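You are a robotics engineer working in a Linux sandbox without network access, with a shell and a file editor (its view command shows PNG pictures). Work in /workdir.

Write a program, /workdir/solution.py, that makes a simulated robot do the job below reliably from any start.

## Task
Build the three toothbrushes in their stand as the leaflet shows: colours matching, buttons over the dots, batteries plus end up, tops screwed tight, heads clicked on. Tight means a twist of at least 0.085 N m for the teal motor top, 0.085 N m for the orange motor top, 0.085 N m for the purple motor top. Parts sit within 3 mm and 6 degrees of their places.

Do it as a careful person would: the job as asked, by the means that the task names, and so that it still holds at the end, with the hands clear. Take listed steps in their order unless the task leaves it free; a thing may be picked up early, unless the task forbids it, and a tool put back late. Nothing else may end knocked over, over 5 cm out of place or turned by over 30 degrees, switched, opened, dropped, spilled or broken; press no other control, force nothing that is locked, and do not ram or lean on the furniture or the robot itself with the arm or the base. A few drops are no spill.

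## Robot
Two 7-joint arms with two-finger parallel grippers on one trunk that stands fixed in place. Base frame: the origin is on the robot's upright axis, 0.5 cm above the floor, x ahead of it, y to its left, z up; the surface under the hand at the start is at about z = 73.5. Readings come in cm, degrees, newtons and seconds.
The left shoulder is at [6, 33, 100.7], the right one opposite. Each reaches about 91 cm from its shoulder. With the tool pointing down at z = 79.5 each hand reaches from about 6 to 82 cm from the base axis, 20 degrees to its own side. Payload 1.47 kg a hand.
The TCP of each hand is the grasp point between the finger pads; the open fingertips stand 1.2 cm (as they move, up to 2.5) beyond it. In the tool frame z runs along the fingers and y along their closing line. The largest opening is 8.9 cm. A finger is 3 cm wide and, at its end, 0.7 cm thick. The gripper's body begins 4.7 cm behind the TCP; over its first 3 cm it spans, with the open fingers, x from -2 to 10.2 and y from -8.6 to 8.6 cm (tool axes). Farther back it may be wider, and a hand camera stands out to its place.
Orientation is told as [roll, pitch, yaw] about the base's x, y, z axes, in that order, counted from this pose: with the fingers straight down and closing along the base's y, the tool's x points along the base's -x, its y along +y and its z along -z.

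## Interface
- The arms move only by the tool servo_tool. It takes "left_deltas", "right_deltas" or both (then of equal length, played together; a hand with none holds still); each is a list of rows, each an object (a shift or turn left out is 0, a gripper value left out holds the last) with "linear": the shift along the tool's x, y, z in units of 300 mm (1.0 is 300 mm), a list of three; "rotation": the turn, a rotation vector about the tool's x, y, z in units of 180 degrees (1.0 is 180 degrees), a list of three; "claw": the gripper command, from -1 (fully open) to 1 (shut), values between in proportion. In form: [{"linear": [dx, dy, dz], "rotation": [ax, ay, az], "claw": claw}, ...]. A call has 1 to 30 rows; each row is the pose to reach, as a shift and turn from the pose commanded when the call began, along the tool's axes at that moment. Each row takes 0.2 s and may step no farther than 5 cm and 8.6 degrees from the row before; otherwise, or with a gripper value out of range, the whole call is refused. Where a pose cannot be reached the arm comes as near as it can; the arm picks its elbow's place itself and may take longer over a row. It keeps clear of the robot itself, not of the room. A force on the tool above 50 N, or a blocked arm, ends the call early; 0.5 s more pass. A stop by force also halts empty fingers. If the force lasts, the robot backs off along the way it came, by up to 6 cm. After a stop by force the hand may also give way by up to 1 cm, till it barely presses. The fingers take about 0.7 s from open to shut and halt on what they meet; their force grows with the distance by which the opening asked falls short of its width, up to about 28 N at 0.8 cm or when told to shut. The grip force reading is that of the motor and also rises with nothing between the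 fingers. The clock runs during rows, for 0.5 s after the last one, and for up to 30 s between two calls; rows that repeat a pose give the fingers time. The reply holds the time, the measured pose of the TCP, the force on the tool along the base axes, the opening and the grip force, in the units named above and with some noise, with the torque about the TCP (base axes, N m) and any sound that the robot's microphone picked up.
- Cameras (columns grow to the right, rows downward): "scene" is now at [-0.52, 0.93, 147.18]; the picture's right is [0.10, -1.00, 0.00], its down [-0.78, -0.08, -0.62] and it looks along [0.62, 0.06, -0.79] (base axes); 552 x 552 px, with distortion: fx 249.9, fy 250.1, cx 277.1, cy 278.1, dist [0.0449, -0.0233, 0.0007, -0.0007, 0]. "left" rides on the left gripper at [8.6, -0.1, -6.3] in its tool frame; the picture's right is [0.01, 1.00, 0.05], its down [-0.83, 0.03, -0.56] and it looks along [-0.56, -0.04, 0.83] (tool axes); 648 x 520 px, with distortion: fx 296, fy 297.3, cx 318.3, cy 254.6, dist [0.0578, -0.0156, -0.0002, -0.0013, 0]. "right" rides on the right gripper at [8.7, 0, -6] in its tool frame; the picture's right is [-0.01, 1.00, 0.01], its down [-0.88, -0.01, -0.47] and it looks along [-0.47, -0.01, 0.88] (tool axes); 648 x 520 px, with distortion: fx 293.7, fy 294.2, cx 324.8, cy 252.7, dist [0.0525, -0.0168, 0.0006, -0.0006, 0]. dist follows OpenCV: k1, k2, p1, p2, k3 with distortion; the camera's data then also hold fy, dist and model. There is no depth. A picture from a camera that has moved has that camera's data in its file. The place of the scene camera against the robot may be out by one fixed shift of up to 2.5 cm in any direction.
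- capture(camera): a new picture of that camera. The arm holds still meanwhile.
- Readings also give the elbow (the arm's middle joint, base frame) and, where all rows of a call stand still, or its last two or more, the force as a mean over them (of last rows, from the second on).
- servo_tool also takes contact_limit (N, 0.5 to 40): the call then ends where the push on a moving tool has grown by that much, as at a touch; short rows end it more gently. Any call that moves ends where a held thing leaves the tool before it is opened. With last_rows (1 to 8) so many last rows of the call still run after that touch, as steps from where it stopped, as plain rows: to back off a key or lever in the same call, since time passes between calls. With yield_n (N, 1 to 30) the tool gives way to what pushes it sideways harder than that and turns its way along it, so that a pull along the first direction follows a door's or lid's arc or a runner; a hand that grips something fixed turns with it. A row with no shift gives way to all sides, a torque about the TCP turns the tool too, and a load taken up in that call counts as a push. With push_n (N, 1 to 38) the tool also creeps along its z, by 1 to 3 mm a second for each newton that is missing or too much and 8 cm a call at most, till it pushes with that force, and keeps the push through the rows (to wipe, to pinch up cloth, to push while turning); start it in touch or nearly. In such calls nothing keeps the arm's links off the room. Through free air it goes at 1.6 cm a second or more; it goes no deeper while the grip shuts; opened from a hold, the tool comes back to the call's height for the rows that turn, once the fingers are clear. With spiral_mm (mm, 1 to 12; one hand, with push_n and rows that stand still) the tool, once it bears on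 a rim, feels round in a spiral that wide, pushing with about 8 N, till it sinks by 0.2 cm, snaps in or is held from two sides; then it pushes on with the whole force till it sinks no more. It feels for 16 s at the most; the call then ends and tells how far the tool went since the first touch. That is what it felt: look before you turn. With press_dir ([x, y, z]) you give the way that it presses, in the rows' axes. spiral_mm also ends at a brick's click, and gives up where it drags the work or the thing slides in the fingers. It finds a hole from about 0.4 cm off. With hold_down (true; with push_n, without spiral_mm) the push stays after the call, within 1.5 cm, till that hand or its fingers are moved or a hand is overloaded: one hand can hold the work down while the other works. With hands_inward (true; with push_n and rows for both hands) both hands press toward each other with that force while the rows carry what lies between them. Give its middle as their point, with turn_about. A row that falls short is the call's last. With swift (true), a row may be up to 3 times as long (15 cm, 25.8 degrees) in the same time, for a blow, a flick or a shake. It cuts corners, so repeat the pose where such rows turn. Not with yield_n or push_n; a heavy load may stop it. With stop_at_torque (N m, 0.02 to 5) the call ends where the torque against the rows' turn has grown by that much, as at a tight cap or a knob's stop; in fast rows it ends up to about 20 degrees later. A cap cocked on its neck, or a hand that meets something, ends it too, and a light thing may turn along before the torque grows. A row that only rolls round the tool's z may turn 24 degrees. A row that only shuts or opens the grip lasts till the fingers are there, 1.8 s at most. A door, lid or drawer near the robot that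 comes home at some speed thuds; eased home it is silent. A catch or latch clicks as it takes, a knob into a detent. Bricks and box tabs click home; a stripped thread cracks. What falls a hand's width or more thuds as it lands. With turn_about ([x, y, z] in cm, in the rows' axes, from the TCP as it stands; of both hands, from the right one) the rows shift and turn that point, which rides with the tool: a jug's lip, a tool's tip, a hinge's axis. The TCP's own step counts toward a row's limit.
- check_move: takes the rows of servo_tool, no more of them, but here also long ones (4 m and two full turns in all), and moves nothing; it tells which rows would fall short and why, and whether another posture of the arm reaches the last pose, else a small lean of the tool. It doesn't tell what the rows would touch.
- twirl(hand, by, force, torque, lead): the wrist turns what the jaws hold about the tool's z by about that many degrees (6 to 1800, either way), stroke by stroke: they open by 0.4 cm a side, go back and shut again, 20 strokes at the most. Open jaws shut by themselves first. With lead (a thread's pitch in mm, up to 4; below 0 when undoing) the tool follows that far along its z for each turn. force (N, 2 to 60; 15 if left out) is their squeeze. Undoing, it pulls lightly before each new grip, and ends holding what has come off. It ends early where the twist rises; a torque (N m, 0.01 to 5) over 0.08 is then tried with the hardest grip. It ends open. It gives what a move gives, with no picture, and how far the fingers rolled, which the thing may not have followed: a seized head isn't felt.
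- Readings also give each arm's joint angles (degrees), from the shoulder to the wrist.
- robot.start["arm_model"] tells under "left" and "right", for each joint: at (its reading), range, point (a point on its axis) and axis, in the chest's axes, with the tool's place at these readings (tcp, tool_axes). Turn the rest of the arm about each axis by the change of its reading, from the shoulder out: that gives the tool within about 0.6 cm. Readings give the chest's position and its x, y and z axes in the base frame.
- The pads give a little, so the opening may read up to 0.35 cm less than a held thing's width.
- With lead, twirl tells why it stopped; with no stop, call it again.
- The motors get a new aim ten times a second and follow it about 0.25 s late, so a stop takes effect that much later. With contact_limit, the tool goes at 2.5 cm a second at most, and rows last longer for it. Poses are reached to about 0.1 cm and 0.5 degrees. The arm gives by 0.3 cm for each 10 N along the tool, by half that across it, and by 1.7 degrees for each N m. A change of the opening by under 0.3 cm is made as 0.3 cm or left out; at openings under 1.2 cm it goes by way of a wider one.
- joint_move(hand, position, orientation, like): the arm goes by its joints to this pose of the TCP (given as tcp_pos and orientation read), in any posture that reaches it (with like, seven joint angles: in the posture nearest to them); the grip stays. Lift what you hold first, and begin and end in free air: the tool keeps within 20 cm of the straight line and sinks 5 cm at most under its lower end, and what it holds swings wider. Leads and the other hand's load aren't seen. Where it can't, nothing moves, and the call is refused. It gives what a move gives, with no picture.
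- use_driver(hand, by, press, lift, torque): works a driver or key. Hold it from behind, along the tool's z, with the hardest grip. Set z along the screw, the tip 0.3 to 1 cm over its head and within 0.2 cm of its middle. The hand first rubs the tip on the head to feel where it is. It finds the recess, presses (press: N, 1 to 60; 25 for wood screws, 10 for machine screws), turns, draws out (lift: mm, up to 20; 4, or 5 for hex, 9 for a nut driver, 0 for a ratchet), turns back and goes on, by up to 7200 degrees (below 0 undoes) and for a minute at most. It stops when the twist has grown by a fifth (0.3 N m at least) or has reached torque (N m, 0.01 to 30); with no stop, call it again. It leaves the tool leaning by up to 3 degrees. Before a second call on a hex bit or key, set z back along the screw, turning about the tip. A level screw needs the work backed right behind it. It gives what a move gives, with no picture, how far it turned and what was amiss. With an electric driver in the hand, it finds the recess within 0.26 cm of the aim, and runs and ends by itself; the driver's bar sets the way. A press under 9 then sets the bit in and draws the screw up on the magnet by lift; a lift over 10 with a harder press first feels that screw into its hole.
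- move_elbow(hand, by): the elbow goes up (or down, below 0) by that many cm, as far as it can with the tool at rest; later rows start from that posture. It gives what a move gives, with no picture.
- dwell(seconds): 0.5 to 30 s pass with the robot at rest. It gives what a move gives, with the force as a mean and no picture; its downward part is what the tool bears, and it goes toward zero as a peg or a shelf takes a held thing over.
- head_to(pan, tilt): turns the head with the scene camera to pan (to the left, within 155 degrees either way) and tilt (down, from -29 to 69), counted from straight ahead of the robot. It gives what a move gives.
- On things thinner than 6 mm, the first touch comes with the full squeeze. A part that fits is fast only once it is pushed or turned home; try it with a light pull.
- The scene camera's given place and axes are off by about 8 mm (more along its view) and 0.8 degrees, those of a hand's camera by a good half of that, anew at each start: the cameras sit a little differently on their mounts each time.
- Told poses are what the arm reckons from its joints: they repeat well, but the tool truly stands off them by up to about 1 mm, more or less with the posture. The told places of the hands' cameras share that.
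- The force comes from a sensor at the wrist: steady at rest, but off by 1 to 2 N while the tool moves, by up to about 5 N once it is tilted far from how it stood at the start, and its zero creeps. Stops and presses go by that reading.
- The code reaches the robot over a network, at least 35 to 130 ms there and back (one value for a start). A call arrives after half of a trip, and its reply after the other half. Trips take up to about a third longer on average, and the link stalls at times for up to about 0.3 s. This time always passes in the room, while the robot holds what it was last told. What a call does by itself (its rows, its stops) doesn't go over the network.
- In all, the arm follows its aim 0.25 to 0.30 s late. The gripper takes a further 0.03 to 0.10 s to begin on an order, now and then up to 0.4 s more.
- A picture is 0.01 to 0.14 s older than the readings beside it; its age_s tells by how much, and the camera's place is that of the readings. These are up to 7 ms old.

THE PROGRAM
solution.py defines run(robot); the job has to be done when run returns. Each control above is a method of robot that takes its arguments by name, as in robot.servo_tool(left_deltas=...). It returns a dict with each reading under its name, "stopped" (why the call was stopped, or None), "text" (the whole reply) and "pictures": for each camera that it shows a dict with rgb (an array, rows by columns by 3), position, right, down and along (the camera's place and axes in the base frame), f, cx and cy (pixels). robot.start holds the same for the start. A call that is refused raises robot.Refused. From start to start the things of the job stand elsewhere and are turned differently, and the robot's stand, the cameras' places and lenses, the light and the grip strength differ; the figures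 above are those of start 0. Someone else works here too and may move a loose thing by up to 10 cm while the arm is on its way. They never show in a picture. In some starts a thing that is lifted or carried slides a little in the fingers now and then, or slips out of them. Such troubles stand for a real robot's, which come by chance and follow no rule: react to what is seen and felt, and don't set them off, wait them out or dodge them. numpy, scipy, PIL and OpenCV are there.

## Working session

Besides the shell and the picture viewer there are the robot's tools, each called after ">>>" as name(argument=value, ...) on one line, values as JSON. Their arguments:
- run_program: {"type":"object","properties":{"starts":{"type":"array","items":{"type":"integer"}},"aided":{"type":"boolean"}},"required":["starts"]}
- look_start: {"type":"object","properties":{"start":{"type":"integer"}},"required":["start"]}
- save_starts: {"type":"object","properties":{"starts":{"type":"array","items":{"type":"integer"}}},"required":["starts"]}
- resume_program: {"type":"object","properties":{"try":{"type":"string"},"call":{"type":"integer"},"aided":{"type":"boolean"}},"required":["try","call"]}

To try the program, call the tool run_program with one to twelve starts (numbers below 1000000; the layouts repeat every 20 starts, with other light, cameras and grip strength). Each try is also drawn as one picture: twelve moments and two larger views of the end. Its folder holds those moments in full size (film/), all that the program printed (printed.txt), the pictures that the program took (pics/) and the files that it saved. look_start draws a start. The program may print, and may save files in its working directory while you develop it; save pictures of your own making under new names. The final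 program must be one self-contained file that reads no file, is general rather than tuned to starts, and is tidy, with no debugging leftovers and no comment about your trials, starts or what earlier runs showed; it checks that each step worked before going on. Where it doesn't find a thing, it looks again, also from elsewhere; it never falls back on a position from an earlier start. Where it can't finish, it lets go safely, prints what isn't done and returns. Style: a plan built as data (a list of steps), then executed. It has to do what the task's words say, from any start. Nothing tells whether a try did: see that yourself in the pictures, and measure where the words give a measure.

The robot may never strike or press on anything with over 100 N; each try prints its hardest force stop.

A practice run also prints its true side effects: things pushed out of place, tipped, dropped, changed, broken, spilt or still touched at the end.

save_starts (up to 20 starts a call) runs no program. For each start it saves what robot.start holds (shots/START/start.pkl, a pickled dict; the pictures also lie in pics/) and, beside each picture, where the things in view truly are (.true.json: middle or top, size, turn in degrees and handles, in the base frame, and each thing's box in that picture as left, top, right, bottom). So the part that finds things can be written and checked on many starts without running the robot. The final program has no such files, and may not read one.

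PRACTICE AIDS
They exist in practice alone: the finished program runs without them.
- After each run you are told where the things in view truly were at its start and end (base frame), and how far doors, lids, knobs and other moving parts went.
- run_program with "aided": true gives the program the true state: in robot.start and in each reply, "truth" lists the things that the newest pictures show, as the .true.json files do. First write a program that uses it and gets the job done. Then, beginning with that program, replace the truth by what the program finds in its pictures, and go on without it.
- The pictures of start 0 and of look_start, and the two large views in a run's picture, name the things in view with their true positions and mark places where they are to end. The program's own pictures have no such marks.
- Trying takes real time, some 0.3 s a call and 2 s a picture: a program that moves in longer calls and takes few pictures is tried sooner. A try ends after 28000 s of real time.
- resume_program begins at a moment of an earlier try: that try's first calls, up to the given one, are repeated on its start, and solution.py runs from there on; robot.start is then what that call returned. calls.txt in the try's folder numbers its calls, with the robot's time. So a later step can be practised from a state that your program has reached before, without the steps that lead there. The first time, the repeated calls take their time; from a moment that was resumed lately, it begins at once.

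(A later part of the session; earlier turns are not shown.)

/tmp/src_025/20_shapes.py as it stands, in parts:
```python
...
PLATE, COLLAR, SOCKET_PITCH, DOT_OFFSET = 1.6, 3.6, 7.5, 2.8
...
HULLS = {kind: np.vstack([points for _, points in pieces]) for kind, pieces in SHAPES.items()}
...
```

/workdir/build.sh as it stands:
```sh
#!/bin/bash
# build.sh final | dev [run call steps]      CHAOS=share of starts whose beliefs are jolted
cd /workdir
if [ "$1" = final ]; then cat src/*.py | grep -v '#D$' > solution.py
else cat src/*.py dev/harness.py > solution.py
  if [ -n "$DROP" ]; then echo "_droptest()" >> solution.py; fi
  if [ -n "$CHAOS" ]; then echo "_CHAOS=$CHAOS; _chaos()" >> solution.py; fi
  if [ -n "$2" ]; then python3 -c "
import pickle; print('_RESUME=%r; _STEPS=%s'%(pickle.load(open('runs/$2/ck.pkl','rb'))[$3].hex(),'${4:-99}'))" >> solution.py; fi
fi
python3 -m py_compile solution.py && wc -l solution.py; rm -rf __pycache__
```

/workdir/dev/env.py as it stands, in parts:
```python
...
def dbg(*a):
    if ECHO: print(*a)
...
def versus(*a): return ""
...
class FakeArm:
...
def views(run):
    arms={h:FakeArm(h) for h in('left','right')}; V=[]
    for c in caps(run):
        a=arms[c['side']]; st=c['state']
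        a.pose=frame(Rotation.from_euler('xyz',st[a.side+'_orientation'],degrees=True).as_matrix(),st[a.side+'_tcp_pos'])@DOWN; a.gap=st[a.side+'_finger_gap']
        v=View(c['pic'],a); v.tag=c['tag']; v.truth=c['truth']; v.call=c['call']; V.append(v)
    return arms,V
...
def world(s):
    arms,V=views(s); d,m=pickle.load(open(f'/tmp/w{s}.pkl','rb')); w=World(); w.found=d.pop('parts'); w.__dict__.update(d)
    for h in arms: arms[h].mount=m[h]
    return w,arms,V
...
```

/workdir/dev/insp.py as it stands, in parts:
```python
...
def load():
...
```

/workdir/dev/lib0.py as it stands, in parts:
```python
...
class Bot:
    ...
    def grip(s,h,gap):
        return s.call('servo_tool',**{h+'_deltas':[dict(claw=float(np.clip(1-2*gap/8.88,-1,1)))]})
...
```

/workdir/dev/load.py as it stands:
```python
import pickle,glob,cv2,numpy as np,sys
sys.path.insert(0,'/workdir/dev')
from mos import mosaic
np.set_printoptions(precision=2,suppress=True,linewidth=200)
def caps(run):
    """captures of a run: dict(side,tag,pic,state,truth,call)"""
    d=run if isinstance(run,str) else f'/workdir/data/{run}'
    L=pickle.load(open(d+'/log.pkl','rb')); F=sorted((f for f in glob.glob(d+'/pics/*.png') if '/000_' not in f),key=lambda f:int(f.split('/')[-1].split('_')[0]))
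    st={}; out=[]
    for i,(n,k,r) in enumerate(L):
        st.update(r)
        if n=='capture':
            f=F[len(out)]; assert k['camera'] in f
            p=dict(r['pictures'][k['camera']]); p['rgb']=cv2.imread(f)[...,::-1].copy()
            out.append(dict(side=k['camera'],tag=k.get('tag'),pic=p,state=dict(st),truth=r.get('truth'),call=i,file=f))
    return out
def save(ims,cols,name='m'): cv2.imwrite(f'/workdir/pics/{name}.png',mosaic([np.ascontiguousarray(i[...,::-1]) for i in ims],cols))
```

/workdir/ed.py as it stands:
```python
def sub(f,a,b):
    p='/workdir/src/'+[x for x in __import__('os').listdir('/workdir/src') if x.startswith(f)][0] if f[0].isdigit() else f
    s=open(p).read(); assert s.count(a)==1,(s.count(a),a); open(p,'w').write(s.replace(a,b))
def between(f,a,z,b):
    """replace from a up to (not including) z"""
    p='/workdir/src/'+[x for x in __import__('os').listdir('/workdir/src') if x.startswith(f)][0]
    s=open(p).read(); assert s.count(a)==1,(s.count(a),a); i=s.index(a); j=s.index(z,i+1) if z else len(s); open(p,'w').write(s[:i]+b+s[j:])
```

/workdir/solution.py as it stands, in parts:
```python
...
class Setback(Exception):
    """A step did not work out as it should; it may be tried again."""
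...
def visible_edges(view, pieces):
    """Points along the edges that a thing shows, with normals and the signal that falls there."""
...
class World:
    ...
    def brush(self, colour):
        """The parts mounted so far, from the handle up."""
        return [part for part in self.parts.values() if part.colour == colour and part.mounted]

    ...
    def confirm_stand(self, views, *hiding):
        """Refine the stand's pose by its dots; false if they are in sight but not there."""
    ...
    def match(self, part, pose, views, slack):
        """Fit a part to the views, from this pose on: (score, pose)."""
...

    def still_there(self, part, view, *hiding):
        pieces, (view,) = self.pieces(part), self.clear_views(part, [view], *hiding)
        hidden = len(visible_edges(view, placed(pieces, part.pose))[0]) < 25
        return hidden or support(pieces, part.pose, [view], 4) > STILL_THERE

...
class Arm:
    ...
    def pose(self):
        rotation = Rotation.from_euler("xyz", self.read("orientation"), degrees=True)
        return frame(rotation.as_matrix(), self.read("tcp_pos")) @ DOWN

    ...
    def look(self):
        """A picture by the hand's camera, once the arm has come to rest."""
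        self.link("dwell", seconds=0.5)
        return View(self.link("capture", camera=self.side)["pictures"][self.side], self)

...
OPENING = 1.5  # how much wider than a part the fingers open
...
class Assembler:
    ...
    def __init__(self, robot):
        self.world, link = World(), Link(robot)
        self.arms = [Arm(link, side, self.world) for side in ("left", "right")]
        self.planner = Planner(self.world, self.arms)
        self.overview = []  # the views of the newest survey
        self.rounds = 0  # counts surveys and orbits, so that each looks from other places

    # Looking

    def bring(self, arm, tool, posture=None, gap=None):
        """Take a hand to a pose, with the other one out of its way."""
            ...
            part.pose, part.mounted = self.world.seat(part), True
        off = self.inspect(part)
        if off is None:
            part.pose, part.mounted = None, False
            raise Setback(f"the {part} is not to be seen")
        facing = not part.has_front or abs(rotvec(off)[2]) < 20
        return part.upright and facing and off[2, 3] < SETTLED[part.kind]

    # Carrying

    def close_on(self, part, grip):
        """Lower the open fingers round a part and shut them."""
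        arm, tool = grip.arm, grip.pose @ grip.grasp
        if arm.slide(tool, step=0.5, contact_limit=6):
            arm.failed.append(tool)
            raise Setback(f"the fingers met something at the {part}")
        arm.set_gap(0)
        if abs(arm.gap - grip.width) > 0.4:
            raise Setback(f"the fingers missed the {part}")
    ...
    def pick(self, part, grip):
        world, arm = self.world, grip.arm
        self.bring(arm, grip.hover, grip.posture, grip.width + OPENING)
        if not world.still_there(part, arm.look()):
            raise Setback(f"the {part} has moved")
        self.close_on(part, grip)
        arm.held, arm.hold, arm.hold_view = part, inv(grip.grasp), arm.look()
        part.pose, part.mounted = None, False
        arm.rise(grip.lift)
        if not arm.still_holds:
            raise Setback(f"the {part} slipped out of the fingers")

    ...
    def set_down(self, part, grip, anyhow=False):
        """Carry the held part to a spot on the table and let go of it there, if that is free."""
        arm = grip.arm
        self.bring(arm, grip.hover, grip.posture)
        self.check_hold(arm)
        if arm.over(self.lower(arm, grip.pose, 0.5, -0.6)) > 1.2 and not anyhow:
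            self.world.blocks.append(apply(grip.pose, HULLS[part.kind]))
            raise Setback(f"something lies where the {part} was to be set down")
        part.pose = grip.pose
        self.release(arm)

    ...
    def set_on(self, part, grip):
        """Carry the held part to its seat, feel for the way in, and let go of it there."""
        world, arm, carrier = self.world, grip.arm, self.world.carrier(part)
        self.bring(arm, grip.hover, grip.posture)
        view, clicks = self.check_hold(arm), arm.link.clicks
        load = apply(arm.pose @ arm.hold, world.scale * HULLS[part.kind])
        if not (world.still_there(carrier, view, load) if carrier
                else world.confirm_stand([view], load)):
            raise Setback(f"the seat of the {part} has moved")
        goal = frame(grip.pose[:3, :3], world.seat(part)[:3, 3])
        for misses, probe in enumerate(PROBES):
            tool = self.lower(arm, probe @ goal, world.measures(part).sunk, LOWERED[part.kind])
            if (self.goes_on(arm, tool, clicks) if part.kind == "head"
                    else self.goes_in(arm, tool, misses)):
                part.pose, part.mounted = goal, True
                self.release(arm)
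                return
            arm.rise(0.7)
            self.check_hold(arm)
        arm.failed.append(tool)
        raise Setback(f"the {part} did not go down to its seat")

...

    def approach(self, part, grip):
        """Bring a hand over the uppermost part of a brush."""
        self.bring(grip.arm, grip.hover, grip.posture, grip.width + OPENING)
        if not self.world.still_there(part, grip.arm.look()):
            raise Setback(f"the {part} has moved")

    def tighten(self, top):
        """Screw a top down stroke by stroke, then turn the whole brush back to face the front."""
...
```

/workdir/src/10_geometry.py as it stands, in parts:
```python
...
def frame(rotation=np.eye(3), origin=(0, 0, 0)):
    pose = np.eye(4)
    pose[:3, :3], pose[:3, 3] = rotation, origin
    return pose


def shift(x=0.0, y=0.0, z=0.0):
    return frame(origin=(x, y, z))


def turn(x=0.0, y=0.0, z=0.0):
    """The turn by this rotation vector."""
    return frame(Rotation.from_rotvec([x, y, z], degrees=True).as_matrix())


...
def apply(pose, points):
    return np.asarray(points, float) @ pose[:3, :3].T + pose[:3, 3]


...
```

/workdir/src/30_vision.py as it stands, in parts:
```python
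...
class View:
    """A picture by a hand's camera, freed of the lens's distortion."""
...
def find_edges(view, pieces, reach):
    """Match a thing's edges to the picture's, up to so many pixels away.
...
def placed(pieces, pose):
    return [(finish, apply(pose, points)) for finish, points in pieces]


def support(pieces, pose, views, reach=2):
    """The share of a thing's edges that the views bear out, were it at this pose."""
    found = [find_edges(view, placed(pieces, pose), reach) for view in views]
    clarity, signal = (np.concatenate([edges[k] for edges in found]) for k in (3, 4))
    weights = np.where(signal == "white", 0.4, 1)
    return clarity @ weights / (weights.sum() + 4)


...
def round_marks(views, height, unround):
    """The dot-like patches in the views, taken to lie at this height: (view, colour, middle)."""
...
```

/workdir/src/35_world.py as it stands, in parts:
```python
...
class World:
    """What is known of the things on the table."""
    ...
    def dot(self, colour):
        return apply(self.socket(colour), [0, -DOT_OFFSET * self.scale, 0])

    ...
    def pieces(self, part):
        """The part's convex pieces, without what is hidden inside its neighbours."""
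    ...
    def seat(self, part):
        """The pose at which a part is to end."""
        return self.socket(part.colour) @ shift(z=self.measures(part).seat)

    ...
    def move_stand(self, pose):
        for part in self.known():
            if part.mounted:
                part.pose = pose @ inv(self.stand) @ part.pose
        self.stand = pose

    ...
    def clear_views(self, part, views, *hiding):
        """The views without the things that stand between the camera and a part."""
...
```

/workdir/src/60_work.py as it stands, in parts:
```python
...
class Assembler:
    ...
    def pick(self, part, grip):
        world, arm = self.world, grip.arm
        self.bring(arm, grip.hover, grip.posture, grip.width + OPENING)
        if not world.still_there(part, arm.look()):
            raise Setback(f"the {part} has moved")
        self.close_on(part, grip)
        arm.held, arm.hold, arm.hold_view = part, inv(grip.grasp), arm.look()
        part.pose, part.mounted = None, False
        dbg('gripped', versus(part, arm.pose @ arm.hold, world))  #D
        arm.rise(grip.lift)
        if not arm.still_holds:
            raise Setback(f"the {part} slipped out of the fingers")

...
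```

```bash
cd /workdir && cat src/40_arm.py; cat dev/harness.py | head -120
```

```text
# ---------------------------------------------------------------------- arms

MAX_GAP = 8.88
TIP = 2.5  # how far the nearly shut fingertips stand beyond the TCP
PAD = 1.55  # half the width of a finger pad
LENS, SIGHT = np.array([8.8, 0, -6.1]), np.array([-0.5, 0, 0.866])  # of the camera, roughly
SENSOR = (0, 0, -16)  # where the force is measured
HEADROOM = 8.8  # over the table, clear of all loose parts
TRAVEL_MARGIN = 1.2
GIVE = 0.03  # of the arm, for each newton


class Link:
    """The robot's controls, with its newest readings."""

    def __init__(self, robot):
        self.robot = robot
        self.state = dict(robot.start)
        self.clicks = 0  # how many the microphone has picked up

    def __call__(self, control, **arguments):
        try:
            reply = getattr(self.robot, control)(**arguments)
        except self.robot.Refused as refusal:
            raise Setback(f"{control} was refused: {refusal}") from None
        self.state.update(reply)
        self.clicks += any(sound in str(reply.get("heard")) for sound in ("snap", "click"))
        return reply


class Chain:
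    """Kinematics of one arm, for many postures at once."""

    def __init__(self, model, chest):
        self.zero = np.array(model["at"])
        self.low, self.high = (np.array(model["range"]) + [7, -7]).T
        self.low[3] = 38  # short of the stretched elbow, where the arm would lock
        self.points = apply(chest, model["point"])
        self.axes = np.array(model["axis"]) @ chest[:3, :3].T
        self.tool = chest @ frame(np.transpose(model["tool_axes"]), model["tcp"])
        self.shoulder = self.points[0]

    def forward(self, postures):
        """The tool's poses, and a point and the axis of each joint."""
        rotation, origin = np.tile(np.eye(3), (len(postures), 1, 1)), 0
        points, axes = [], []
        for point, axis, angles in zip(self.points, self.axes, np.radians(postures - self.zero).T):
            points.append(rotation @ point + origin)
            axes.append(rotation @ axis)
            rotation = rotation @ Rotation.from_rotvec(np.outer(angles, axis)).as_matrix()
            origin = points[-1] - rotation @ point
        moved = np.tile(np.eye(4), (len(postures), 1, 1))
        moved[:, :3, :3], moved[:, :3, 3] = rotation, origin
        return moved @ self.tool, np.stack(points, 1), np.stack(axes, 1)

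    def follow(self, postures, goals, tidy_steps=0):
        """The postures that lead from these to the goals, and which of them get there.

        During the tidy steps the elbow is also drawn to its highest place.
        """
        postures, goals = np.array(postures, float), np.array(goals)
        for step in range(tidy_steps + 12):
            tools, points, axes = self.forward(postures)
            twist = Rotation.from_matrix(goals[:, :3, :3] @ tools[:, :3, :3].mT).as_rotvec()
            error = np.hstack([goals[:, :3, 3] - tools[:, :3, 3], 30 * twist])
            jacobian = np.dstack([np.cross(axes, tools[:, None, :3, 3] - points), 30 * axes]).mT
            pull = np.radians(postures) * [0, 0, -0.6, 0, -0.08, 0, 0] * (step < tidy_steps)
            rest = error[..., None] - jacobian @ pull[..., None]
            damped = jacobian @ jacobian.mT + 0.3 * np.eye(6)
            change = np.degrees(pull + (jacobian.mT @ np.linalg.solve(damped, rest))[..., 0])
            postures += change / np.maximum(1, abs(change).max(1, keepdims=True) / 25)
            if step < tidy_steps:
                postures[:, 6] = wrap(postures[:, 6])
            postures[:, :6] = np.clip(postures, self.low, self.high)[:, :6]
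        return postures, (norm(error, axis=1) < 0.05) & (abs(postures[:, 6]) < self.high[6])

    def solve(self, goals):
        """The most natural posture for each goal, and which goals are in reach."""
        wrists = [(0, 50), (75, 50), (-75, 50), (0, -35)]
        goals = np.repeat(goals, len(wrists), axis=0)
        seeds = np.tile([0.0, 20, 0, 110, 0, 0, 0], (len(goals), 1))
        seeds[:, 0] = heading((goals[:, :3, 3] - self.shoulder).T) * self.axes[0, 2]
        seeds[:, 4:6] = wrists * (len(goals) // len(wrists))
        roll = self.forward(seeds)[0][:, :3, :3].mT @ goals[:, :3, :3]
        roll = heading([roll[:, 0, 0] + roll[:, 1, 1], roll[:, 1, 0] - roll[:, 0, 1]])
        seeds[:, 6] = roll * np.sign(self.axes[6] @ self.tool[:3, 2])
        postures, reached = self.follow(seeds, goals, tidy_steps=20)
        cost = np.where(reached, abs(postures) @ [0, 0, 1, 0, 0.2, 0, 0.1], np.inf)
        best = cost.reshape(-1, len(wrists)).argmin(1) + np.arange(0, len(goals), len(wrists))
        return postures[best], reached[best] & (abs(postures[best, 2]) < 70)


def hand_boxes(gap):
    """The gripper as boxes (low and high corner) in the tool's frame; the pads come first."""
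    half = gap / 2
    tip = np.sqrt(5.5 ** 2 - (half - 0.9) ** 2) - 3  # the fingers swing on 5.5 cm links
    boxes = []
    for width, inner, outer, back, front in [(PAD, 0, 0.7, 4, 0), (0.85, 0.7, 1.4, 4, 0.5),
                                             (1.5, 0, 2.7, 5.6, 3.8), (1.5, 0, 5.4, 8.5, 5.3)]:
        boxes.append([(-width, half + inner, tip - back), (width, half + outer, tip - front)])
        boxes.append([(-width, -half - outer, tip - back), (width, -half - inner, tip - front)])
    return np.array(boxes + [
        [(-3, -5.8, -7.5), (3, 5.8, -4.6)],  # palm
        [(-4, -6.5, -16), (4, 6.5, -7.5)],  # body
        [(-5.5, -2.2, -12.5), (8, 2.2, -8)],  # plug and camera bracket
        [(7, -2.4, -10.7), (11.9, 2.4, -5.7)],  # camera
    ])


def hand_clearance(tools, boxes, obstacles):
    """For each pose of the tool, the distance from its boxes to the nearest obstacle point."""
    middles, halves = boxes.mean(1), (boxes[:, 1] - boxes[:, 0]) / 2
    clearances = []
    for tool in tools:
        near = apply(inv(tool), obstacles[norm(obstacles - tool[:3, 3], axis=1) < 22])
        outside = np.maximum(abs(near[:, None] - middles) - halves, 0)
        clearances.append(norm(outside, axis=2).min(initial=5))
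    return np.array(clearances)


def lowest(tools, boxes):
    """For each pose of the tool, the height of the lowest corner of its boxes."""
    tools = np.reshape(tools, (-1, 4, 4))
    up, halves = tools[:, 2, :3], (boxes[:, 1] - boxes[:, 0]) / 2
    return (up @ boxes.mean(1).T - abs(up) @ halves.T).min(1) + tools[:, 2, 3]


def shares(steps):
    """How much of a move each row has done, for a move of about so many steps."""
    count = int(np.clip(np.ceil(steps), 1, 30))
    return np.arange(1, count + 1) / count


class Arm:
    """One arm with its gripper and its camera."""

    def __init__(self, link, side, world):
        self.link, self.side, self.world = link, side, world
        chest = frame(np.transpose(link.state["chest axes"]), link.state["chest position"])
        self.chain = Chain(link.state["arm_model"][side], chest)
        self.outward = np.sign(self.chain.shoulder[1])
        self.berth = self.chain.shoulder + [28, 16 * self.outward, 1]
        self.aim = self.pose  # the commanded pose, which rows count from
        self.mount = np.eye(4)  # corrects the told place and axes of the camera
        self.held = None  # the part between the fingers
        self.hold = None  # its pose in the tool's frame
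        self.hold_view = None  # shows it there
        self.failed = []  # poses of the tool that did not work out

    def read(self, name):
        return self.link.state[f"{self.side}_{name}"]

    @property
    def pose(self):
        rotation = Rotation.from_euler("xyz", self.read("orientation"), degrees=True)
        return frame(rotation.as_matrix(), self.read("tcp_pos")) @ DOWN

    @property
    def posture(self):
        return np.array(self.read("joint angles"))

    @property
    def gap(self):
        return self.read("finger_gap")

    @property
    def still_holds(self):
        return self.held is not None and self.gap > 0.2

    def over(self, tool):
        """How much higher the hand is than this pose."""
        return self.pose[2, 3] - tool[2, 3]

    def distance(self, point):
        return norm(point[:2] - self.chain.shoulder[:2])

    def bearing(self, point):
        return heading(point[:2] - self.chain.shoulder[:2])

    def boxes(self):
        """The gripper as it is now, with what it holds."""
        if not self.held:
            return hand_boxes(self.gap)
        points = apply(self.hold, self.world.scale * HULLS[self.held.kind])
        return np.vstack([hand_boxes(self.gap), [[points.min(0), points.max(0)]]])

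    def clearance(self, postures, boxes, obstacles):
        """For each posture, how far hand, wrist and forearm keep from the obstacles."""
        tools, points, axes = self.chain.forward(np.array(postures))
        tcp, along, wrist = tools[:, :3, 3], tools[:, :3, 2], points[:, 5]
        clearances = hand_clearance(tools, boxes, obstacles)
        for start, end, radius in [(tcp - 18 * along, tcp - 25 * along, 5.0),
                                   (wrist - 3 * axes[:, 5], wrist + 3 * axes[:, 5], 5.5),
                                   (wrist, points[:, 3], 5.5)]:
            span, offsets = (end - start)[:, None], obstacles[::3] - start[:, None]
            share = np.clip((offsets * span).sum(2) / (span ** 2).sum(2), 0, 1)
            to_things = norm(offsets - share[..., None] * span, axis=2).min(1, initial=20)
            to_table = np.minimum(start[:, 2], end[:, 2]) - self.world.table
            clearances = np.minimum(clearances, np.minimum(to_things, to_table) - radius)
        return clearances

    def rate(self, tools, boxes, obstacles, lift=0.0):
        """How awkward each pose of the tool is (infinite if impossible), and the postures above."""
        tools = np.reshape(tools, (-1, 4, 4))
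        costs, postures = np.full(len(tools), np.inf), np.zeros((len(tools), 7))
        wrists = tools[:, :3, 3] - 28 * tools[:, :3, 2]
        likely = ((norm(wrists - self.chain.shoulder, axis=1) < 72)
                  & (lowest(tools, boxes[:4]) > self.world.table + 0.1)
                  & (lowest(tools, boxes[4:]) > self.world.table + 0.8))
        if likely.any():
            low, reached = self.chain.solve(tools[likely])
            high, lifted = self.chain.follow(low, shift(z=lift) @ tools[likely])
            room = np.minimum(*(self.clearance(end, boxes, obstacles) for end in (low, high)))
            spare = np.minimum(high - self.chain.low, self.chain.high - high).min(1)
            straight_wrist = np.minimum(abs(low[:, 5]), abs(high[:, 5]))
            across_chest = np.maximum(high[:, 0] - 72, 0)
            cost = (np.maximum(2 - room, 0) ** 2 + np.maximum(1 - spare / 15, 0) + across_chest / 3
                    + np.maximum(2 - straight_wrist / 10, 0) + abs(high[:, 2]) / 60)
            costs[likely] = np.where(reached & lifted & (room > 0.25), cost, np.inf)
            postures[likely] = high
        costs += np.maximum(20 - wrists[:, 0], 0) / 2  # near the trunk
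        for tool in self.failed:
            costs += 3 * (abs((tools - tool)[:, :3] / [0.3, 0.3, 0.3, 9]).max((1, 2)) < 1)
        return costs, postures

    def travel(self, goal, posture=None):
        """Go through free air to a pose, rising as far as the things on the way demand."""
        self.failed.append(goal)
        if posture is None:
            (posture,), (reached,) = self.chain.solve([goal])
            if not reached:
                raise Setback(f"a pose is out of the {self.side} hand's reach")
        for floor in (HEADROOM, 13, 17, 21, 25, 30):
            up, down = self.ascent(self.posture, floor), self.ascent(posture, floor)[::-1]
            if self.is_free(up[-1], down[0]):
                break
        else:
            raise Setback(f"the {self.side} hand has no free way")
        stops = [stop for start, end in pairwise(up + down) for stop in self.legs(start, end)]
        for stop in stops[:-1]:
            self.hop(stop)
        self.hop(posture, goal)
        self.failed.pop()

    def hop(self, posture, tool=None, splits=4):
        """Move by the joints; where the robot finds no way, in two halves."""
        if tool is None:
            (tool,) = self.chain.forward(posture[None])[0]
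        angles = Rotation.from_matrix((tool @ DOWN)[:3, :3]).as_euler("xyz", degrees=True)
        try:
            reply = self.link("joint_move", hand=self.side, position=tool[:3, 3].tolist(),
                              orientation=angles.tolist(), like=posture.tolist())
        except Setback:
            if not splits:
                raise
            self.hop((self.posture + posture) / 2, None, splits - 1)
            self.hop(posture, tool, splits - 1)
            return
        self.aim = self.pose if reply["stopped"] else tool
        if reply["stopped"]:
            raise Setback(f"the arm {reply['stopped']}")

    def height(self, tools):
        """How far the hand and its load are over the table."""
        return lowest(tools, self.boxes()).min() - self.world.table

    def ascent(self, posture, floor):
        """Postures that lift the hand this high: straight up while it can, then by the shoulder."""
        postures, (tool,) = [posture], self.chain.forward(posture[None])[0]
        rises = np.arange(floor - self.height(tool), 0.8, -1)
        if len(rises):
            lifted, reached = self.chain.follow([posture] * len(rises),
                                                [shift(z=rise) @ tool for rise in rises])
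            postures += list(lifted[reached][:1])
            lacking = rises[0] - rises[reached].max(initial=0)
            if lacking:
                postures.append(postures[-1] - [0, lacking, 0, 0, 0, 0, 0])
        return postures

    def is_free(self, start, end):
        path = np.linspace(start, end, 3 + int(abs(end - start).max() / 2.5))
        height = self.height(self.chain.forward(path)[0])
        room = self.clearance(path, self.boxes(), self.world.obstacles())
        return height > CLUTTER_HEIGHT - 0.3 and room.min() > TRAVEL_MARGIN

    def legs(self, start, end):
        """Split a move so that the tool stays near the chord of each leg."""
        track = self.chain.forward(np.linspace(start, end, 11))[0][:, :3, 3]
        bulge = norm(track - np.linspace(track[0], track[-1], 11), axis=1).max()
        sag = track[[0, -1], 2].min() - track[:, 2].min()
        if bulge < 12 and sag < 3:
            return [end]
        return self.legs(start, (start + end) / 2) + self.legs((start + end) / 2, end)

    def servo(self, rows, **options):
        return self.link("servo_tool", **{f"{self.side}_deltas": rows}, **options)

    def slide(self, goal, step=2.0, **options):
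        """Go to a nearby pose in a straight line; true if something stopped the hand."""
        move = inv(self.aim) @ goal
        linear, rotation = move[:3, 3], rotvec(move)
        if norm(rotation) < 0.4:  # finer than the arm can turn
            rotation = np.zeros(3)
        rows = [{"linear": (linear * share / 30).tolist(),
                 "rotation": (rotation * share / 180).tolist()}
                for share in shares(max(norm(linear) / step, norm(rotation) / 5))]
        stopped = self.servo(rows, **options)["stopped"]
        self.aim = self.pose if stopped else self.aim @ shift(*linear) @ turn(*rotation)
        return bool(stopped) or norm(self.aim[:3, 3] - self.pose[:3, 3]) > 0.5

    def rise(self, height):
        self.slide(shift(z=height) @ self.aim, step=1.0)

    def nudge(self):
        """Push down lightly."""
        self.servo([{"linear": [0, 0, 0]}] * 8, push_n=10, press_dir=(-self.aim[2, :3]).tolist())
        self.aim = self.pose

    def press(self, force, depth):
        """Press down step by step, keeping to the vertical, till something clicks; true if so."""
        start, clicks, idle = self.pose, self.link.clicks, self.read("wrist_force")[2]
        upright = start
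        for _ in range(16):
            lacking = force + idle - self.read("wrist_force")[2]
            if self.link.clicks > clicks or lacking < 2 or (start - upright)[2, 3] > depth:
                break
            step = np.clip(lacking * GIVE, 0.12, 0.3)
            self.slide(shift(z=-step) @ upright @ inv(self.pose) @ self.aim, step=0.1)
            upright = shift(z=(self.pose - start)[2, 3]) @ start
            dbg('press', (self.pose - start)[:3, 3], rotvec(self.pose @ inv(start)), self.read('wrist_force'), self.link.clicks > clicks)  #D
        self.slide(upright, step=0.2)
        return self.link.clicks > clicks

    def swing(self, point, angle, step, **options):
        """Turn about the vertical through a point, along a thread; gives the angle turned."""
        start, up = self.pose, self.aim[2, :3]
        rows = [{"linear": (up * THREAD_PITCH * part / 360 / 30).tolist(),
                 "rotation": (up * part / 180).tolist()}
                for part in angle * shares(abs(angle) / step)]
        reply = self.servo(rows, turn_about=apply(inv(self.aim), point).tolist(), **options)
        goal = shift(z=THREAD_PITCH * angle / 360) @ turned_about(point, angle, self.aim)
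        self.aim = self.pose if reply["stopped"] else goal
        return rotvec(self.pose @ inv(start))[2]

    def twist(self, foot):
        """The torque about the vertical, in N m, of a gripped thing that stands at this point.

        It is taken about the line from there to the sensor, on which stray forces have no lever.
        """
        self.link("dwell", seconds=0.5)
        lever, line = (self.pose[:3, 3] - foot) / 100, apply(self.pose, SENSOR) - foot
        return (self.read("ft_torque") + np.cross(lever, self.read("wrist_force"))) @ line / line[2]

    def set_gap(self, gap):
        self.servo([{"claw": 1 - 2 * min(gap, MAX_GAP) / MAX_GAP}])

    def look(self):
        """A picture by the hand's camera, once the arm has come to rest."""
        self.link("dwell", seconds=0.5)
        return View(self.link("capture", camera=self.side)["pictures"][self.side], self)

    @property
    def parked(self):
        return norm(self.pose[:3, 3] - self.berth) < 3

    def park(self):
        if not self.parked:
            self.travel(shift(*self.berth) @ turn(z=self.bearing(self.berth) + 180) @ DOWN)


# ===== development harness (not part of the final file)
import pickle as _pickle, time as _time
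_LOG=[]
class _Proxy:
    def __init__(s,r): s._r=r; s.start=r.start; s.Refused=r.Refused; _LOG.append(('start',{},_strip(r.start)))
    def __getattr__(s,n):
        def f(**k):
            try: rep=getattr(s._r,n)(**k)
            except s.Refused as e:
                dbg('REFUSED',n,e,k.get('like') and np.array(k['like'])); raise
            _LOG.append((n,k,_strip(rep)))
            if rep.get('heard') and rep['heard']!='snap': dbg('HEARD',rep['heard'])
            if rep.get('stopped') and 'as much as was asked' not in rep['stopped']: dbg('STOP',n,rep['stopped'])
            return rep
        return f
def _strip(r):
    d={k:v for k,v in r.items() if k not in('pictures','text')}
    d['pictures']={c:{a:b for a,b in p.items() if a!='rgb'} for c,p in r.get('pictures',{}).items()}
    return d
_DBG=[]
def dbg(*a):
    t=next((l[2]['t'] for l in _LOG[::-1] if 't' in l[2]),0)
    with np.printoptions(precision=2,suppress=True,linewidth=200,legacy='1.25'):
        _DBG.append(f'[{len(_LOG)-1} {t:.0f}s] '+' '.join(f'{x:.2f}' if isinstance(x,(float,np.floating)) else str(x) for x in a))
    if globals().get('_ECHO'): print(_DBG[-1])
_run=run
def run(robot):
    t=_time.time()
    try: _run(_Proxy(robot))
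    except Exception as e:
        import traceback; dbg('CRASH',traceback.format_exc(-3)); print('CRASH',repr(e)[:100])
    finally:
        if not globals().get('_ECHO'):
            dbg('real s',_time.time()-t,'cpu',_time.process_time())
            _pickle.dump(_LOG,open('log.pkl','wb')); open('dbg.txt','w').write('\n'.join(_DBG)+'\n')
def _truth(name,near=None):
    for n,k,r in _LOG[::-1]:
        c=[t for t in r.get('truth') or [] if t['name']==name]
        if c: return min(c,key=lambda t:norm(near-t['centre'])) if near is not None else c[0]
        if n=='capture': return None
_N={'handle':'{} toothbrush handle','battery':'toothbrush battery','top':'{} motor top','head':'{} brush head'}
def versus(part,pose,w):
    mid=apply(pose,w.scale*np.array({'handle':[0,0,3.7],'battery':[0,0,2.5],'top':[0,0,2.75],'head':[0,-.25,3.43]}[part.kind]))
    t=_truth(_N[part.kind].format(part.colour),mid)
    if not t: return ''
    return f"ERR{np.round(mid-t['centre'],2)}"+(f" yaw {wrap(heading(pose[:,0])-t['yaw']):.1f}" if part.has_front else '')+f" tilt {np.degrees(np.arccos(min(1,pose[2,2]))):.1f}/{t.get('tilt')}"
def versus_stand(pose,w):
    t=_truth('toothbrush stand')
    if not t: return ''
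    return f"ERR{np.round(apply(pose,w.scale*np.array([0,-.4,1.8]))-t['centre'],2)} yaw {wrap(heading(pose[:,0])-t['yaw']):.1f} scale {t['size'][0]/23:.3f}"
def yaws(c):
    return [(t['yaw'],t['centre'][2],t.get('tilt')) for t in (_truth(n) for n in(f'{c} motor top',f'{c} toothbrush handle','toothbrush stand')) if t]
_CK={}
def checkpoint(a,step):
    dbg('==',step.words,'cpu',round(_time.process_time()))
    d=dict(a.world.__dict__); d['parts']={k:dict(p.__dict__) for k,p in a.world.parts.items()}; d.pop('dbg2',0)
    _CK[len(_LOG)-1]=_pickle.dumps((step.words,d,[x.mount for x in a.arms])); _pickle.dump(_CK,open('ck.pkl','wb'))
    open('dbg.txt','w').write('\n'.join(_DBG)+'\n')
def resumed(a):
    if not globals().get('_RESUME'): return None
    words,d,m=_pickle.loads(bytes.fromhex(_RESUME)); P=d.pop('parts'); a.world.__dict__.update(d)
    for k,p in a.world.parts.items(): p.__dict__.update(P[k])
    for x,mm in zip(a.arms,m): x.mount=mm
    plan=assembly_plan(a.world); i=[s.words for s in plan].index(words)
    return plan[i:i+_STEPS]
def _chaos():
    S={}
    def rng(a):
        if 'r' not in S:
            seed=int(abs(_LOG[0][2]['left_tcp_pos'][0])*100+_LOG[0][2]['pictures']['left']['f']*10); S['r']=np.random.default_rng(seed); S['on']=S['r'].random()<_CHAOS
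        return S['r']
    def jolt(a,part,p):
        r=rng(a); w=a.world
        if not S['on'] or r.random()>p: return
        d=turn(z=r.uniform(0,360))[:3,0]*r.uniform(2,10); ang=r.uniform(-15,15)
        if part is None: w.move_stand(shift(*d)@turned_about(w.stand[:3,3],ang,w.stand))
        elif part.pose is not None and not part.mounted: part.pose=shift(*d)@turned_about(part.pose[:3,3],ang,part.pose)
        else: return
        dbg('CHAOS',part or 'stand',d,ang)
    loc=Assembler.locate
    def locate(a,part):
        jolt(a,part,.1); ok=loc(a,part); jolt(a,part,.1); jolt(a,None,.12*(part.kind in('handle','battery'))); return ok
    Assembler.locate=locate
    ins=Assembler.inspect
    def inspect(a,part):
        jolt(a,None,.03); return ins(a,part)
    Assembler.inspect=inspect

def _fumble(a,part,arm,r,share):
    """let the held part fall, somewhere between its place and the stand"""
    d=(a.world.stand-arm.pose)[:3,3]*[1,1,0]; d=d*min(share,8/norm(d)) if share<1 else d*0
    up=max(0,10-arm.height(arm.pose))*(norm(d)>.5)
    if up: arm.rise(up)
    if norm(d)>.5: arm.slide(shift(*d)@arm.aim)
    arm.set_gap(arm.gap+.8); arm.link('dwell',seconds=.5); arm.set_gap(0); dbg('FUMBLE',part,d)
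def _droptest():
    pick,seton,close=Assembler.pick,Assembler.set_on,Assembler.close_on
    def _pick(a,part,grip):
        pick(a,part,grip); r=np.random.default_rng(len(_LOG))
        if not getattr(part,'_dropped',0) and r.random()<(.85 if part.kind=='head' else .08):
            part._dropped=1; _fumble(a,part,grip.arm,r,r.choice([0,0,r.uniform(0,.15),r.uniform(0,.5)])); raise Setback('fumbled')
    def _seton(a,part,grip):
        r=np.random.default_rng(len(_LOG)+9999)
        if not getattr(part,'_dropped',0) and r.random()<.12:
            part._dropped=1; a.bring(grip.arm,grip.hover,grip.posture); d=r.choice([0,.5,2.5])*turn(z=r.uniform(0,360))[:3,0]
            if norm(d): grip.arm.slide(shift(*d)@grip.arm.aim)
            dbg('OVERSEAT',d); _fumble(a,part,grip.arm,r,1); raise Setback('fumbled')
        seton(a,part,grip)
    def _close(a,part,grip):
        if not part.standing and grip.width<2:
            arm,tool=grip.arm,grip.pose@grip.grasp
            if not arm.slide(tool,step=.5,contact_limit=6):
                arm.slide(shift(z=-1)@tool,step=.1,contact_limit=3); dbg('TOUCH',part,grip.lean,arm.over(tool),arm.height(arm.pose),arm.read('wrist_force')); arm.rise(1)
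        close(a,part,grip)
    Assembler.pick=_pick
    _p=print
    globals().update(print=lambda t,*a:None if t.startswith('Could') else _p(t[:80]))
def _holdtest():
```

```bash
cd /workdir && cat runs/03[2-9]*/dbg.txt runs/040*/dbg.txt 2>/dev/null | grep ' there ' | awk '{print $6, $7, $8}' | awk '$2=="False"{b=int($3*10)/10; c[$1" "b]++} $2=="True"{c[$1" hidden"]++} END{for(k in c) print k, c[k]}' | sort; ./py - <<'E'
from env import *
import json
from PIL import Image
for n in (765,801,840):
    pic=json.load(open(f'/workdir/runs/041_start419/pics/{n}_right.json')); pic['rgb']=np.array(Image.open(f'/workdir/runs/041_start419/pics/{n}_right.png').convert('RGB'))
    a=FakeArm('right'); cam=frame(np.transpose([pic[k] for k in('right','down','along')]),pic['position'])
    M=frame(np.transpose([[0,1,0],[-.866,0,-.5],[-.5,0,.866]]),[8.7,0,-6]); a.pose=cam@inv(M); a.gap=1.4
    v=View(pic,a); w=World(); w.scale=1.0; w.table=73.3; w.stand=shift(71.8,-4.7,73.3)@turn(z=12)
    for k in('handle','battery','top'):
        p=w.parts[k,'purple']; p.mounted=True; p.pose=w.seat(p)
    m=[s for _,c,s in round_marks([v],w.table+PLATE,.1) if c=='purple' and norm(s-w.dot('purple'))<2]
    d=m[0]-w.dot('purple'); w.move_stand(shift(*d)@w.stand)
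    h=w.parts['head','purple']; load=apply(shift(z=3.45)@w.seat(h),HULLS['head'])
    vv,=w.clear_views(p,[v],load)
    pts,nn,off,cl,sig=find_edges(vv,placed(w.pieces(p),p.pose),4)
    print(n,d.round(2),len(pts),{s:(int((sig==s).sum()),round(cl[sig==s].mean(),2)) for s in set(sig)},support(w.pieces(p),p.pose,[vv],4))
E
```

```text
battery 0.6 2
battery 0.7 10
battery 0.8 47
battery 0.9 29
handle 0 1
handle 0.2 2
handle 0.4 1
handle 0.5 3
handle 0.6 33
handle 0.7 31
handle 0.8 88
handle 0.9 114
head 0.8 5
head 0.9 114
top 0.3 1
top 0.4 1
top 0.5 26
top 0.6 52
top 0.7 73
top 0.8 58
top 0.9 91
765 [-0.09 -0.17  0.  ] 136 {np.str_('white'): (74, np.float64(0.27)), np.str_('purple'): (62, np.float64(0.6))} 0.4684027252917541
801 [ 0.11 -0.12  0.  ] 23 {np.str_('white'): (10, np.float64(0.03)), np.str_('purple'): (13, np.float64(0.45))} 0.28750162617854624
840 [ 0.12 -0.14  0.  ] 23 {np.str_('white'): (8, np.float64(0.0)), np.str_('purple'): (15, np.float64(0.44))} 0.29488751962013837
```

```bash
cd /workdir && python3 - <<'E'
from ed import *
sub('35','''        hidden = len(visible_edges(view, placed(pieces, part.pose))[0]) < 25
''','''        hidden = (visible_edges(view, placed(pieces, part.pose))[2] != "white").sum() < 25
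''')
sub('35','''    def still_there(self, part, view, *hiding):
''','''    def still_there(self, part, view, *hiding):
        """False if the view ought to show a part's paint, but does not."""
''')
sub('60','''        self.rounds = 0  # counts surveys and orbits, so that each looks from other places
''','''        self.rounds = 0  # counts surveys and orbits, so that each looks from other places
        self.doubted = []  # the places at which a thing seemed to be gone
''')
sub('60','''    # Carrying

''','''    def expect(self, seen, grip, name):
        """Object if a thing does not show under the hand, unless closer views have refuted that."""
        place = grip.pose[:3, 3]
        if not seen and all(norm(place - other) > 0.5 for other in self.doubted):
            self.doubted.append(place)
            raise Setback(f"the {name} seems to have moved")

    def approach(self, part, grip):
        """Bring an open hand over a part."""
        self.bring(grip.arm, grip.hover, grip.posture, grip.width + OPENING)
        self.expect(self.world.still_there(part, grip.arm.look()), grip, part)

    # Carrying

''')
sub('60','''        world, arm = self.world, grip.arm
        self.bring(arm, grip.hover, grip.posture, grip.width + OPENING)
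        if not world.still_there(part, arm.look()):
            raise Setback(f"the {part} has moved")
        self.close_on(part, grip)
''','''        arm = grip.arm
        self.approach(part, grip)
        self.close_on(part, grip)
''')
sub('60','''versus(part, arm.pose @ arm.hold, world))  #D''','''versus(part, arm.pose @ arm.hold, self.world))  #D''')
sub('60','''        if not (world.still_there(carrier, view, load) if carrier
                else world.confirm_stand([view], load)):
            raise Setback(f"the seat of the {part} has moved")
''','''        self.expect(world.still_there(carrier, view, load) if carrier
                    else world.confirm_stand([view], load), grip, f"seat of the {part}")
''')
sub('60','''    def approach(self, part, grip):
        """Bring a hand over the uppermost part of a brush."""
        self.bring(grip.arm, grip.hover, grip.posture, grip.width + OPENING)
        if not self.world.still_there(part, grip.arm.look()):
            raise Setback(f"the {part} has moved")

''','')
E
./build.sh final && diff data/final_041.py solution.py
./py - <<'E'
# how many coloured edge points do the logged checks have? (is the new 'hidden' rule still rare?)
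from env import *
import re,glob,collections
C=collections.defaultdict(list)
for run in ['040_start320','040_start326','040_start327','039_start301','039_start306','040_start335']:
    d=glob.glob(f'/workdir/runs/{run}*')[0]; arms,V=views(d); V={v.call:v for v in V}; ck=pickle.load(open(d+'/ck.pkl','rb'))
    for l in open(d+'/dbg.txt'):
        m=re.match(r"\[(\d+) \d+s\] there (\w+) brush's (\w+) (\w+) ([\d.]+)",l)
        if not m: continue
        call=int(m[1]); words,dd,mm=pickle.loads(ck[max(k for k in ck if k<=call)]); w=World(); P=dd.pop('parts'); w.__dict__.update(dd)
        for k,p in w.parts.items(): p.__dict__.update(P[k])
        arms['left'].mount,arms['right'].mount=mm
        p=w.parts[m[3],m[2]]; v=V[call]
        if p.pose is None or norm((p.pose-v.tool)[:2,3])>8:
            if norm((w.seat(p)-v.tool)[:2,3])>8: continue
            p.pose=w.seat(p); p.mounted=True
        vv,=w.clear_views(p,[v]); C[p.kind,p.mounted].append(int((visible_edges(vv,placed(w.pieces(p),p.pose))[2]!='white').sum()))
        for k in('signals','open_area'): v.__dict__.pop(k,0)
for k,x in C.items(): print(k,len(x),sorted(x)[:8],np.median(x))
E
```

```text
1856 solution.py
789a790
>         """False if the view ought to show a part's paint, but does not."""
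791c792
<         hidden = len(visible_edges(view, placed(pieces, part.pose))[0]) < 25
---
>         hidden = (visible_edges(view, placed(pieces, part.pose))[2] != "white").sum() < 25
1455a1457
>         self.doubted = []  # the places at which a thing seemed to be gone
1585a1588,1599
>     def expect(self, seen, grip, name):
>         """Object if a thing does not show under the hand, unless closer views have refuted that."""
>         place = grip.pose[:3, 3]
>         if not seen and all(norm(place - other) > 0.5 for other in self.doubted):
>             self.doubted.append(place)
>             raise Setback(f"the {name} seems to have moved")
> 
>     def approach(self, part, grip):
>         """Bring an open hand over a part."""
>         self.bring(grip.arm, grip.hover, grip.posture, grip.width + OPENING)
>         self.expect(self.world.still_there(part, grip.arm.look()), grip, part)
> 
1604,1607c1618,1619
<         world, arm = self.world, grip.arm
<         self.bring(arm, grip.hover, grip.posture, grip.width + OPENING)
<         if not world.still_there(part, arm.look()):
<             raise Setback(f"the {part} has moved")
---
>         arm = grip.arm
>         self.approach(part, grip)
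1671,1673c1683,1684
<         if not (world.still_there(carrier, view, load) if carrier
<                 else world.confirm_stand([view], load)):
<             raise Setback(f"the seat of the {part} has moved")
---
>         self.expect(world.still_there(carrier, view, load) if carrier
>                     else world.confirm_stand([view], load), grip, f"seat of the {part}")
1699,1704d1709
< 
<     def approach(self, part, grip):
<         """Bring a hand over the uppermost part of a brush."""
<         self.bring(grip.arm, grip.hover, grip.posture, grip.width + OPENING)
<         if not self.world.still_there(part, grip.arm.look()):
<             raise Setback(f"the {part} has moved")
('handle', False) 18 [99, 100, 100, 102, 102, 104, 105, 105] 106.0
('battery', False) 18 [49, 49, 50, 50, 51, 51, 51, 52] 52.0
('handle', True) 36 [81, 81, 82, 83, 83, 84, 85, 85] 96.5
('top', False) 19 [55, 55, 55, 55, 56, 56, 57, 58] 59.0
('top', True) 38 [27, 34, 34, 35, 36, 36, 37, 37] 48.0
('head', False) 27 [7, 27, 44, 45, 47, 53, 56, 57] 66.0
```

```bash
cd /workdir && cp solution.py data/final_042.py && ./build.sh dev && tail -3 solution.py | cut -c1-150
```

```text
2027 solution.py
    Assembler.pick=_pick
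    _p=print
    globals().update(print=lambda t,*a:None if t.startswith('Could') else _p(t[:80]))
```

>>> run_program(starts=[419], aided=true)

```text
start 419: the program ran to its end; ended at 1578 s after 977 calls; force stops 0; side effects: none; picture: runs/042_start419/film.png
truly, at the start (base frame, cm): toothbrush stand middle [71.8, -5.1, 75.1], turned 12.0 degrees; teal toothbrush handle middle [78.3, 11.9, 77.0], turned 84.0 degrees; toothbrush battery middle [49.6, 18.5, 75.9], turned 108.0 degrees; orange toothbrush handle middle [52.3, 5.1, 77.0], turned -167.0 degrees; toothbrush battery middle [52.2, 26.3, 75.9], turned -19.0 degrees; purple toothbrush handle middle [70.7, 12.7, 77.0], turned -179.0 degrees; toothbrush battery middle [57.6, 19.8, 75.9], turned 167.0 degrees; teal motor top middle [55.6, -26.2, 74.5], turned 52.0 degrees; teal brush head middle [65.8, -23.9, 78.0], turned -99.0 degrees; orange motor top middle [51.2, -16.0, 74.5], turned -128.0 degrees; orange brush head middle [68.7, -21.4, 78.0], turned -116.0 degrees; purple motor top middle [64.2, -34.8, 74.5], turned -107.0 degrees; purple brush head middle [71.5, -16.3, 78.0], turned -123.0 degrees; peg block middle [69.7, -19.2, 74.6], turned -117.0 degrees
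truly, at the end (base frame, cm): toothbrush stand middle [71.9, -5.1, 75.1], turned 12.0 degrees; teal toothbrush handle middle [64.4, -6.2, 78.7], turned 9.0 degrees; orange toothbrush handle middle [71.8, -4.7, 78.7], turned 9.0 degrees; toothbrush battery middle [64.4, -6.3, 81.1], turned -70.0 degrees; purple toothbrush handle middle [79.1, -3.2, 78.7], turned 12.0 degrees; teal motor top middle [64.4, -6.2, 84.4], turned -61.0 degrees; teal brush head middle [64.5, -6.5, 89.1], turned 12.0 degrees; orange motor top middle [71.8, -4.7, 84.4], turned -90.0 degrees; orange brush head middle [71.9, -4.9, 89.1], turned 11.0 degrees; purple motor top middle [79.1, -3.2, 84.4], turned -28.0 degrees; purple brush head middle [79.2, -3.4, 89.1], turned 11.0 degrees
Could not turn the button of the purple brush's handle over its dot: the purple brush's top seems to have moved.
All done.
```

```bash
cd /workdir && ./sm 042 | cut -c1-200; grep -nE "there purple brush's top|turn the button|see that|squared|inspect .* handle|front .* handle|route purple brush's head" runs/042_start419/dbg.txt | tail -60 | cut -c1-200
```

```text
=== 042_start419
[449 728s] SETBACK the purple top seems to have moved
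[666 1068s] REFUSED joint_move it found no way there; nothing moved [ 53.95  49.96  -7.56  82.5  -77.    88.32 131.96]
[833 1355s] NUDGE purple head [0.04 0.04 0.57] [0.8, 1.5, 1.4]
[886 1440s] NUDGE orange head [0.02 0.04 0.53] [0.5, 1.0, 1.0]
[934 1519s] NUDGE teal head [-0.03  0.    0.59] [0.8, 1.4, 1.1]
19:[89 134s] front purple brush's handle True ERR[ 0.03  0.01 -0.06] yaw -0.3 tilt 0.0/0
27:[117 183s] front purple brush's handle True ERR[ 0.04 -0.02 -0.03] yaw 1.9 tilt 0.0/0
37:[144 228s] front purple brush's handle True ERR[-0.01  0.   -0.1 ] yaw -0.2 tilt 0.3/0
38:[144 228s] inspect purple brush's handle [-0.01  0.01 -0.03] [-0.03  0.28 -1.04]
41:[153 242s] front orange brush's handle True ERR[ 0.03  0.03 -0.  ] yaw 1.1 tilt 0.0/0
51:[178 282s] front orange brush's handle True ERR[ 0.02  0.08 -0.14] yaw 1.4 tilt 0.2/0
52:[178 282s] inspect orange brush's handle [ 0.06  0.   -0.07] [-0.07  0.22  0.58]
55:[190 303s] front teal brush's handle True ERR[ 0.07  0.1  -0.05] yaw 0.7 tilt 0.0/0
65:[215 341s] front teal brush's handle True ERR[ 0.05  0.03 -0.19] yaw 0.4 tilt 0.1/0
66:[215 341s] inspect teal brush's handle [ 0.07  0.04 -0.12] [ 0.07  0.11 -0.45]
106:[322 530s] there purple brush's top False 0.94 ERR[-0.04  0.12 -0.02] tilt 98.3/99
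117:[348 573s] there purple brush's top False 0.31 ERR[-0.02  0.07 -0.25] tilt 0.0/0
145:[436 712s] == turn the button of the purple brush's handle over its dot cpu 50
148:[445 724s] front purple brush's handle True ERR[-0.06  0.02 -0.25] yaw 2.6 tilt 0.2/0
149:[445 724s] inspect purple brush's handle [-0.05  0.07 -0.18] [-0.13  0.09  3.75]
150:[449 728s] there purple brush's top False 0.26 ERR[ 0.01 -0.04 -0.16] tilt 0.0/0
155:[469 754s] front purple brush's handle True ERR[-0.06  0.06 -0.33] yaw 3.3 tilt 0.2/0
156:[469 754s] inspect purple brush's handle [-0.05  0.11 -0.26] [-0.14  0.13  4.45]
157:[473 759s] there purple brush's top False 0.29 ERR[ 0.   -0.05 -0.16] tilt 0.0/0
159:[476 765s] squared [(-31.0, 84.4, 1), (8.0, 78.7, 1), (12.0, 75.1, 0)]
162:[487 779s] front purple brush's handle True ERR[-0.01  0.08 -0.28] yaw -0.4 tilt 0.2/0
163:[487 779s] inspect purple brush's handle [ 0.01  0.12 -0.21] [-0.13  0.08 -3.18]
164:[491 783s] there purple brush's top False 0.23 ERR[ 0.   -0.05 -0.16] tilt 0.0/0
166:[494 790s] squared [(-28.0, 84.4, 0), (12.0, 78.7, 0), (12.0, 75.1, 0)]
169:[505 804s] front purple brush's handle True ERR[-0.03  0.03 -0.27] yaw 0.3 tilt 0.2/0
170:[505 804s] inspect purple brush's handle [-0.02  0.08 -0.2 ] [-0.15  0.09  0.49]
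212:[621 1003s] == turn the button of the orange brush's handle over its dot cpu 58
215:[631 1014s] front orange brush's handle True ERR[-0.04  0.1  -0.35] yaw 2.4 tilt 0.2/0
216:[631 1014s] inspect orange brush's handle [-0.    0.01 -0.28] [-0.2   0.04  2.74]
219:[638 1025s] squared [(-90.0, 84.4, 0), (9.0, 78.7, 0), (12.0, 75.1, 0)]
222:[649 1038s] front orange brush's handle True ERR[-0.05  0.11 -0.31] yaw 0.4 tilt 0.3/0
223:[649 1038s] inspect orange brush's handle [-0.02  0.   -0.24] [-0.26  0.03 -2.23]
260:[750 1216s] == turn the button of the teal brush's handle over its dot cpu 63
263:[760 1227s] front teal brush's handle True ERR[-0.09 -0.01 -0.28] yaw 3.0 tilt 0.1/0
264:[760 1227s] inspect teal brush's handle [-0.07  0.06 -0.21] [-0.13  0.06  3.44]
267:[767 1241s] squared [(-61.0, 84.4, 1), (9.0, 78.7, 1), (12.0, 75.1, 0)]
270:[779 1258s] front teal brush's handle True ERR[-0.07  0.07 -0.26] yaw 1.7 tilt 0.1/0
271:[779 1258s] inspect teal brush's handle [-0.04  0.02 -0.19] [-0.12  0.04 -0.9 ]
275:[785 1269s] route purple brush's head [(4.3, 'right', 0, False, array([50., -6.]))]
283:[810 1316s] route purple brush's head [(2.7, 'right', 30, True, array([78.97, -3.25]))]
288:[824 1340s] there purple brush's top True 0.16 ERR[-0.23 -0.05 -0.16] tilt 0.0/0
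381:[953 1549s] == see that the button of the purple brush's handle is still over its dot cpu 76
384:[960 1557s] front purple brush's handle True ERR[-0.05  0.08 -0.4 ] yaw 1.4 tilt 0.2/0
385:[960 1557s] inspect purple brush's handle [-0.06  0.13 -0.32] [-0.17  0.04  1.83]
386:[960 1557s] == see that the button of the orange brush's handle is still over its dot cpu 77
389:[967 1566s] front orange brush's handle True ERR[-0.01  0.03 -0.45] yaw -0.3 tilt 0.2/0
390:[967 1566s] inspect orange brush's handle [ 0.02  0.11 -0.38] [-0.24  0.   -3.01]
391:[967 1566s] == see that the button of the teal brush's handle is still over its dot cpu 78
394:[975 1576s] front teal brush's handle True ERR[-0.03 -0.02 -0.4 ] yaw 1.2 tilt 0.2/0
395:[975 1576s] inspect teal brush's handle [-0.    0.1  -0.33] [-0.16  0.02 -1.5 ]
```

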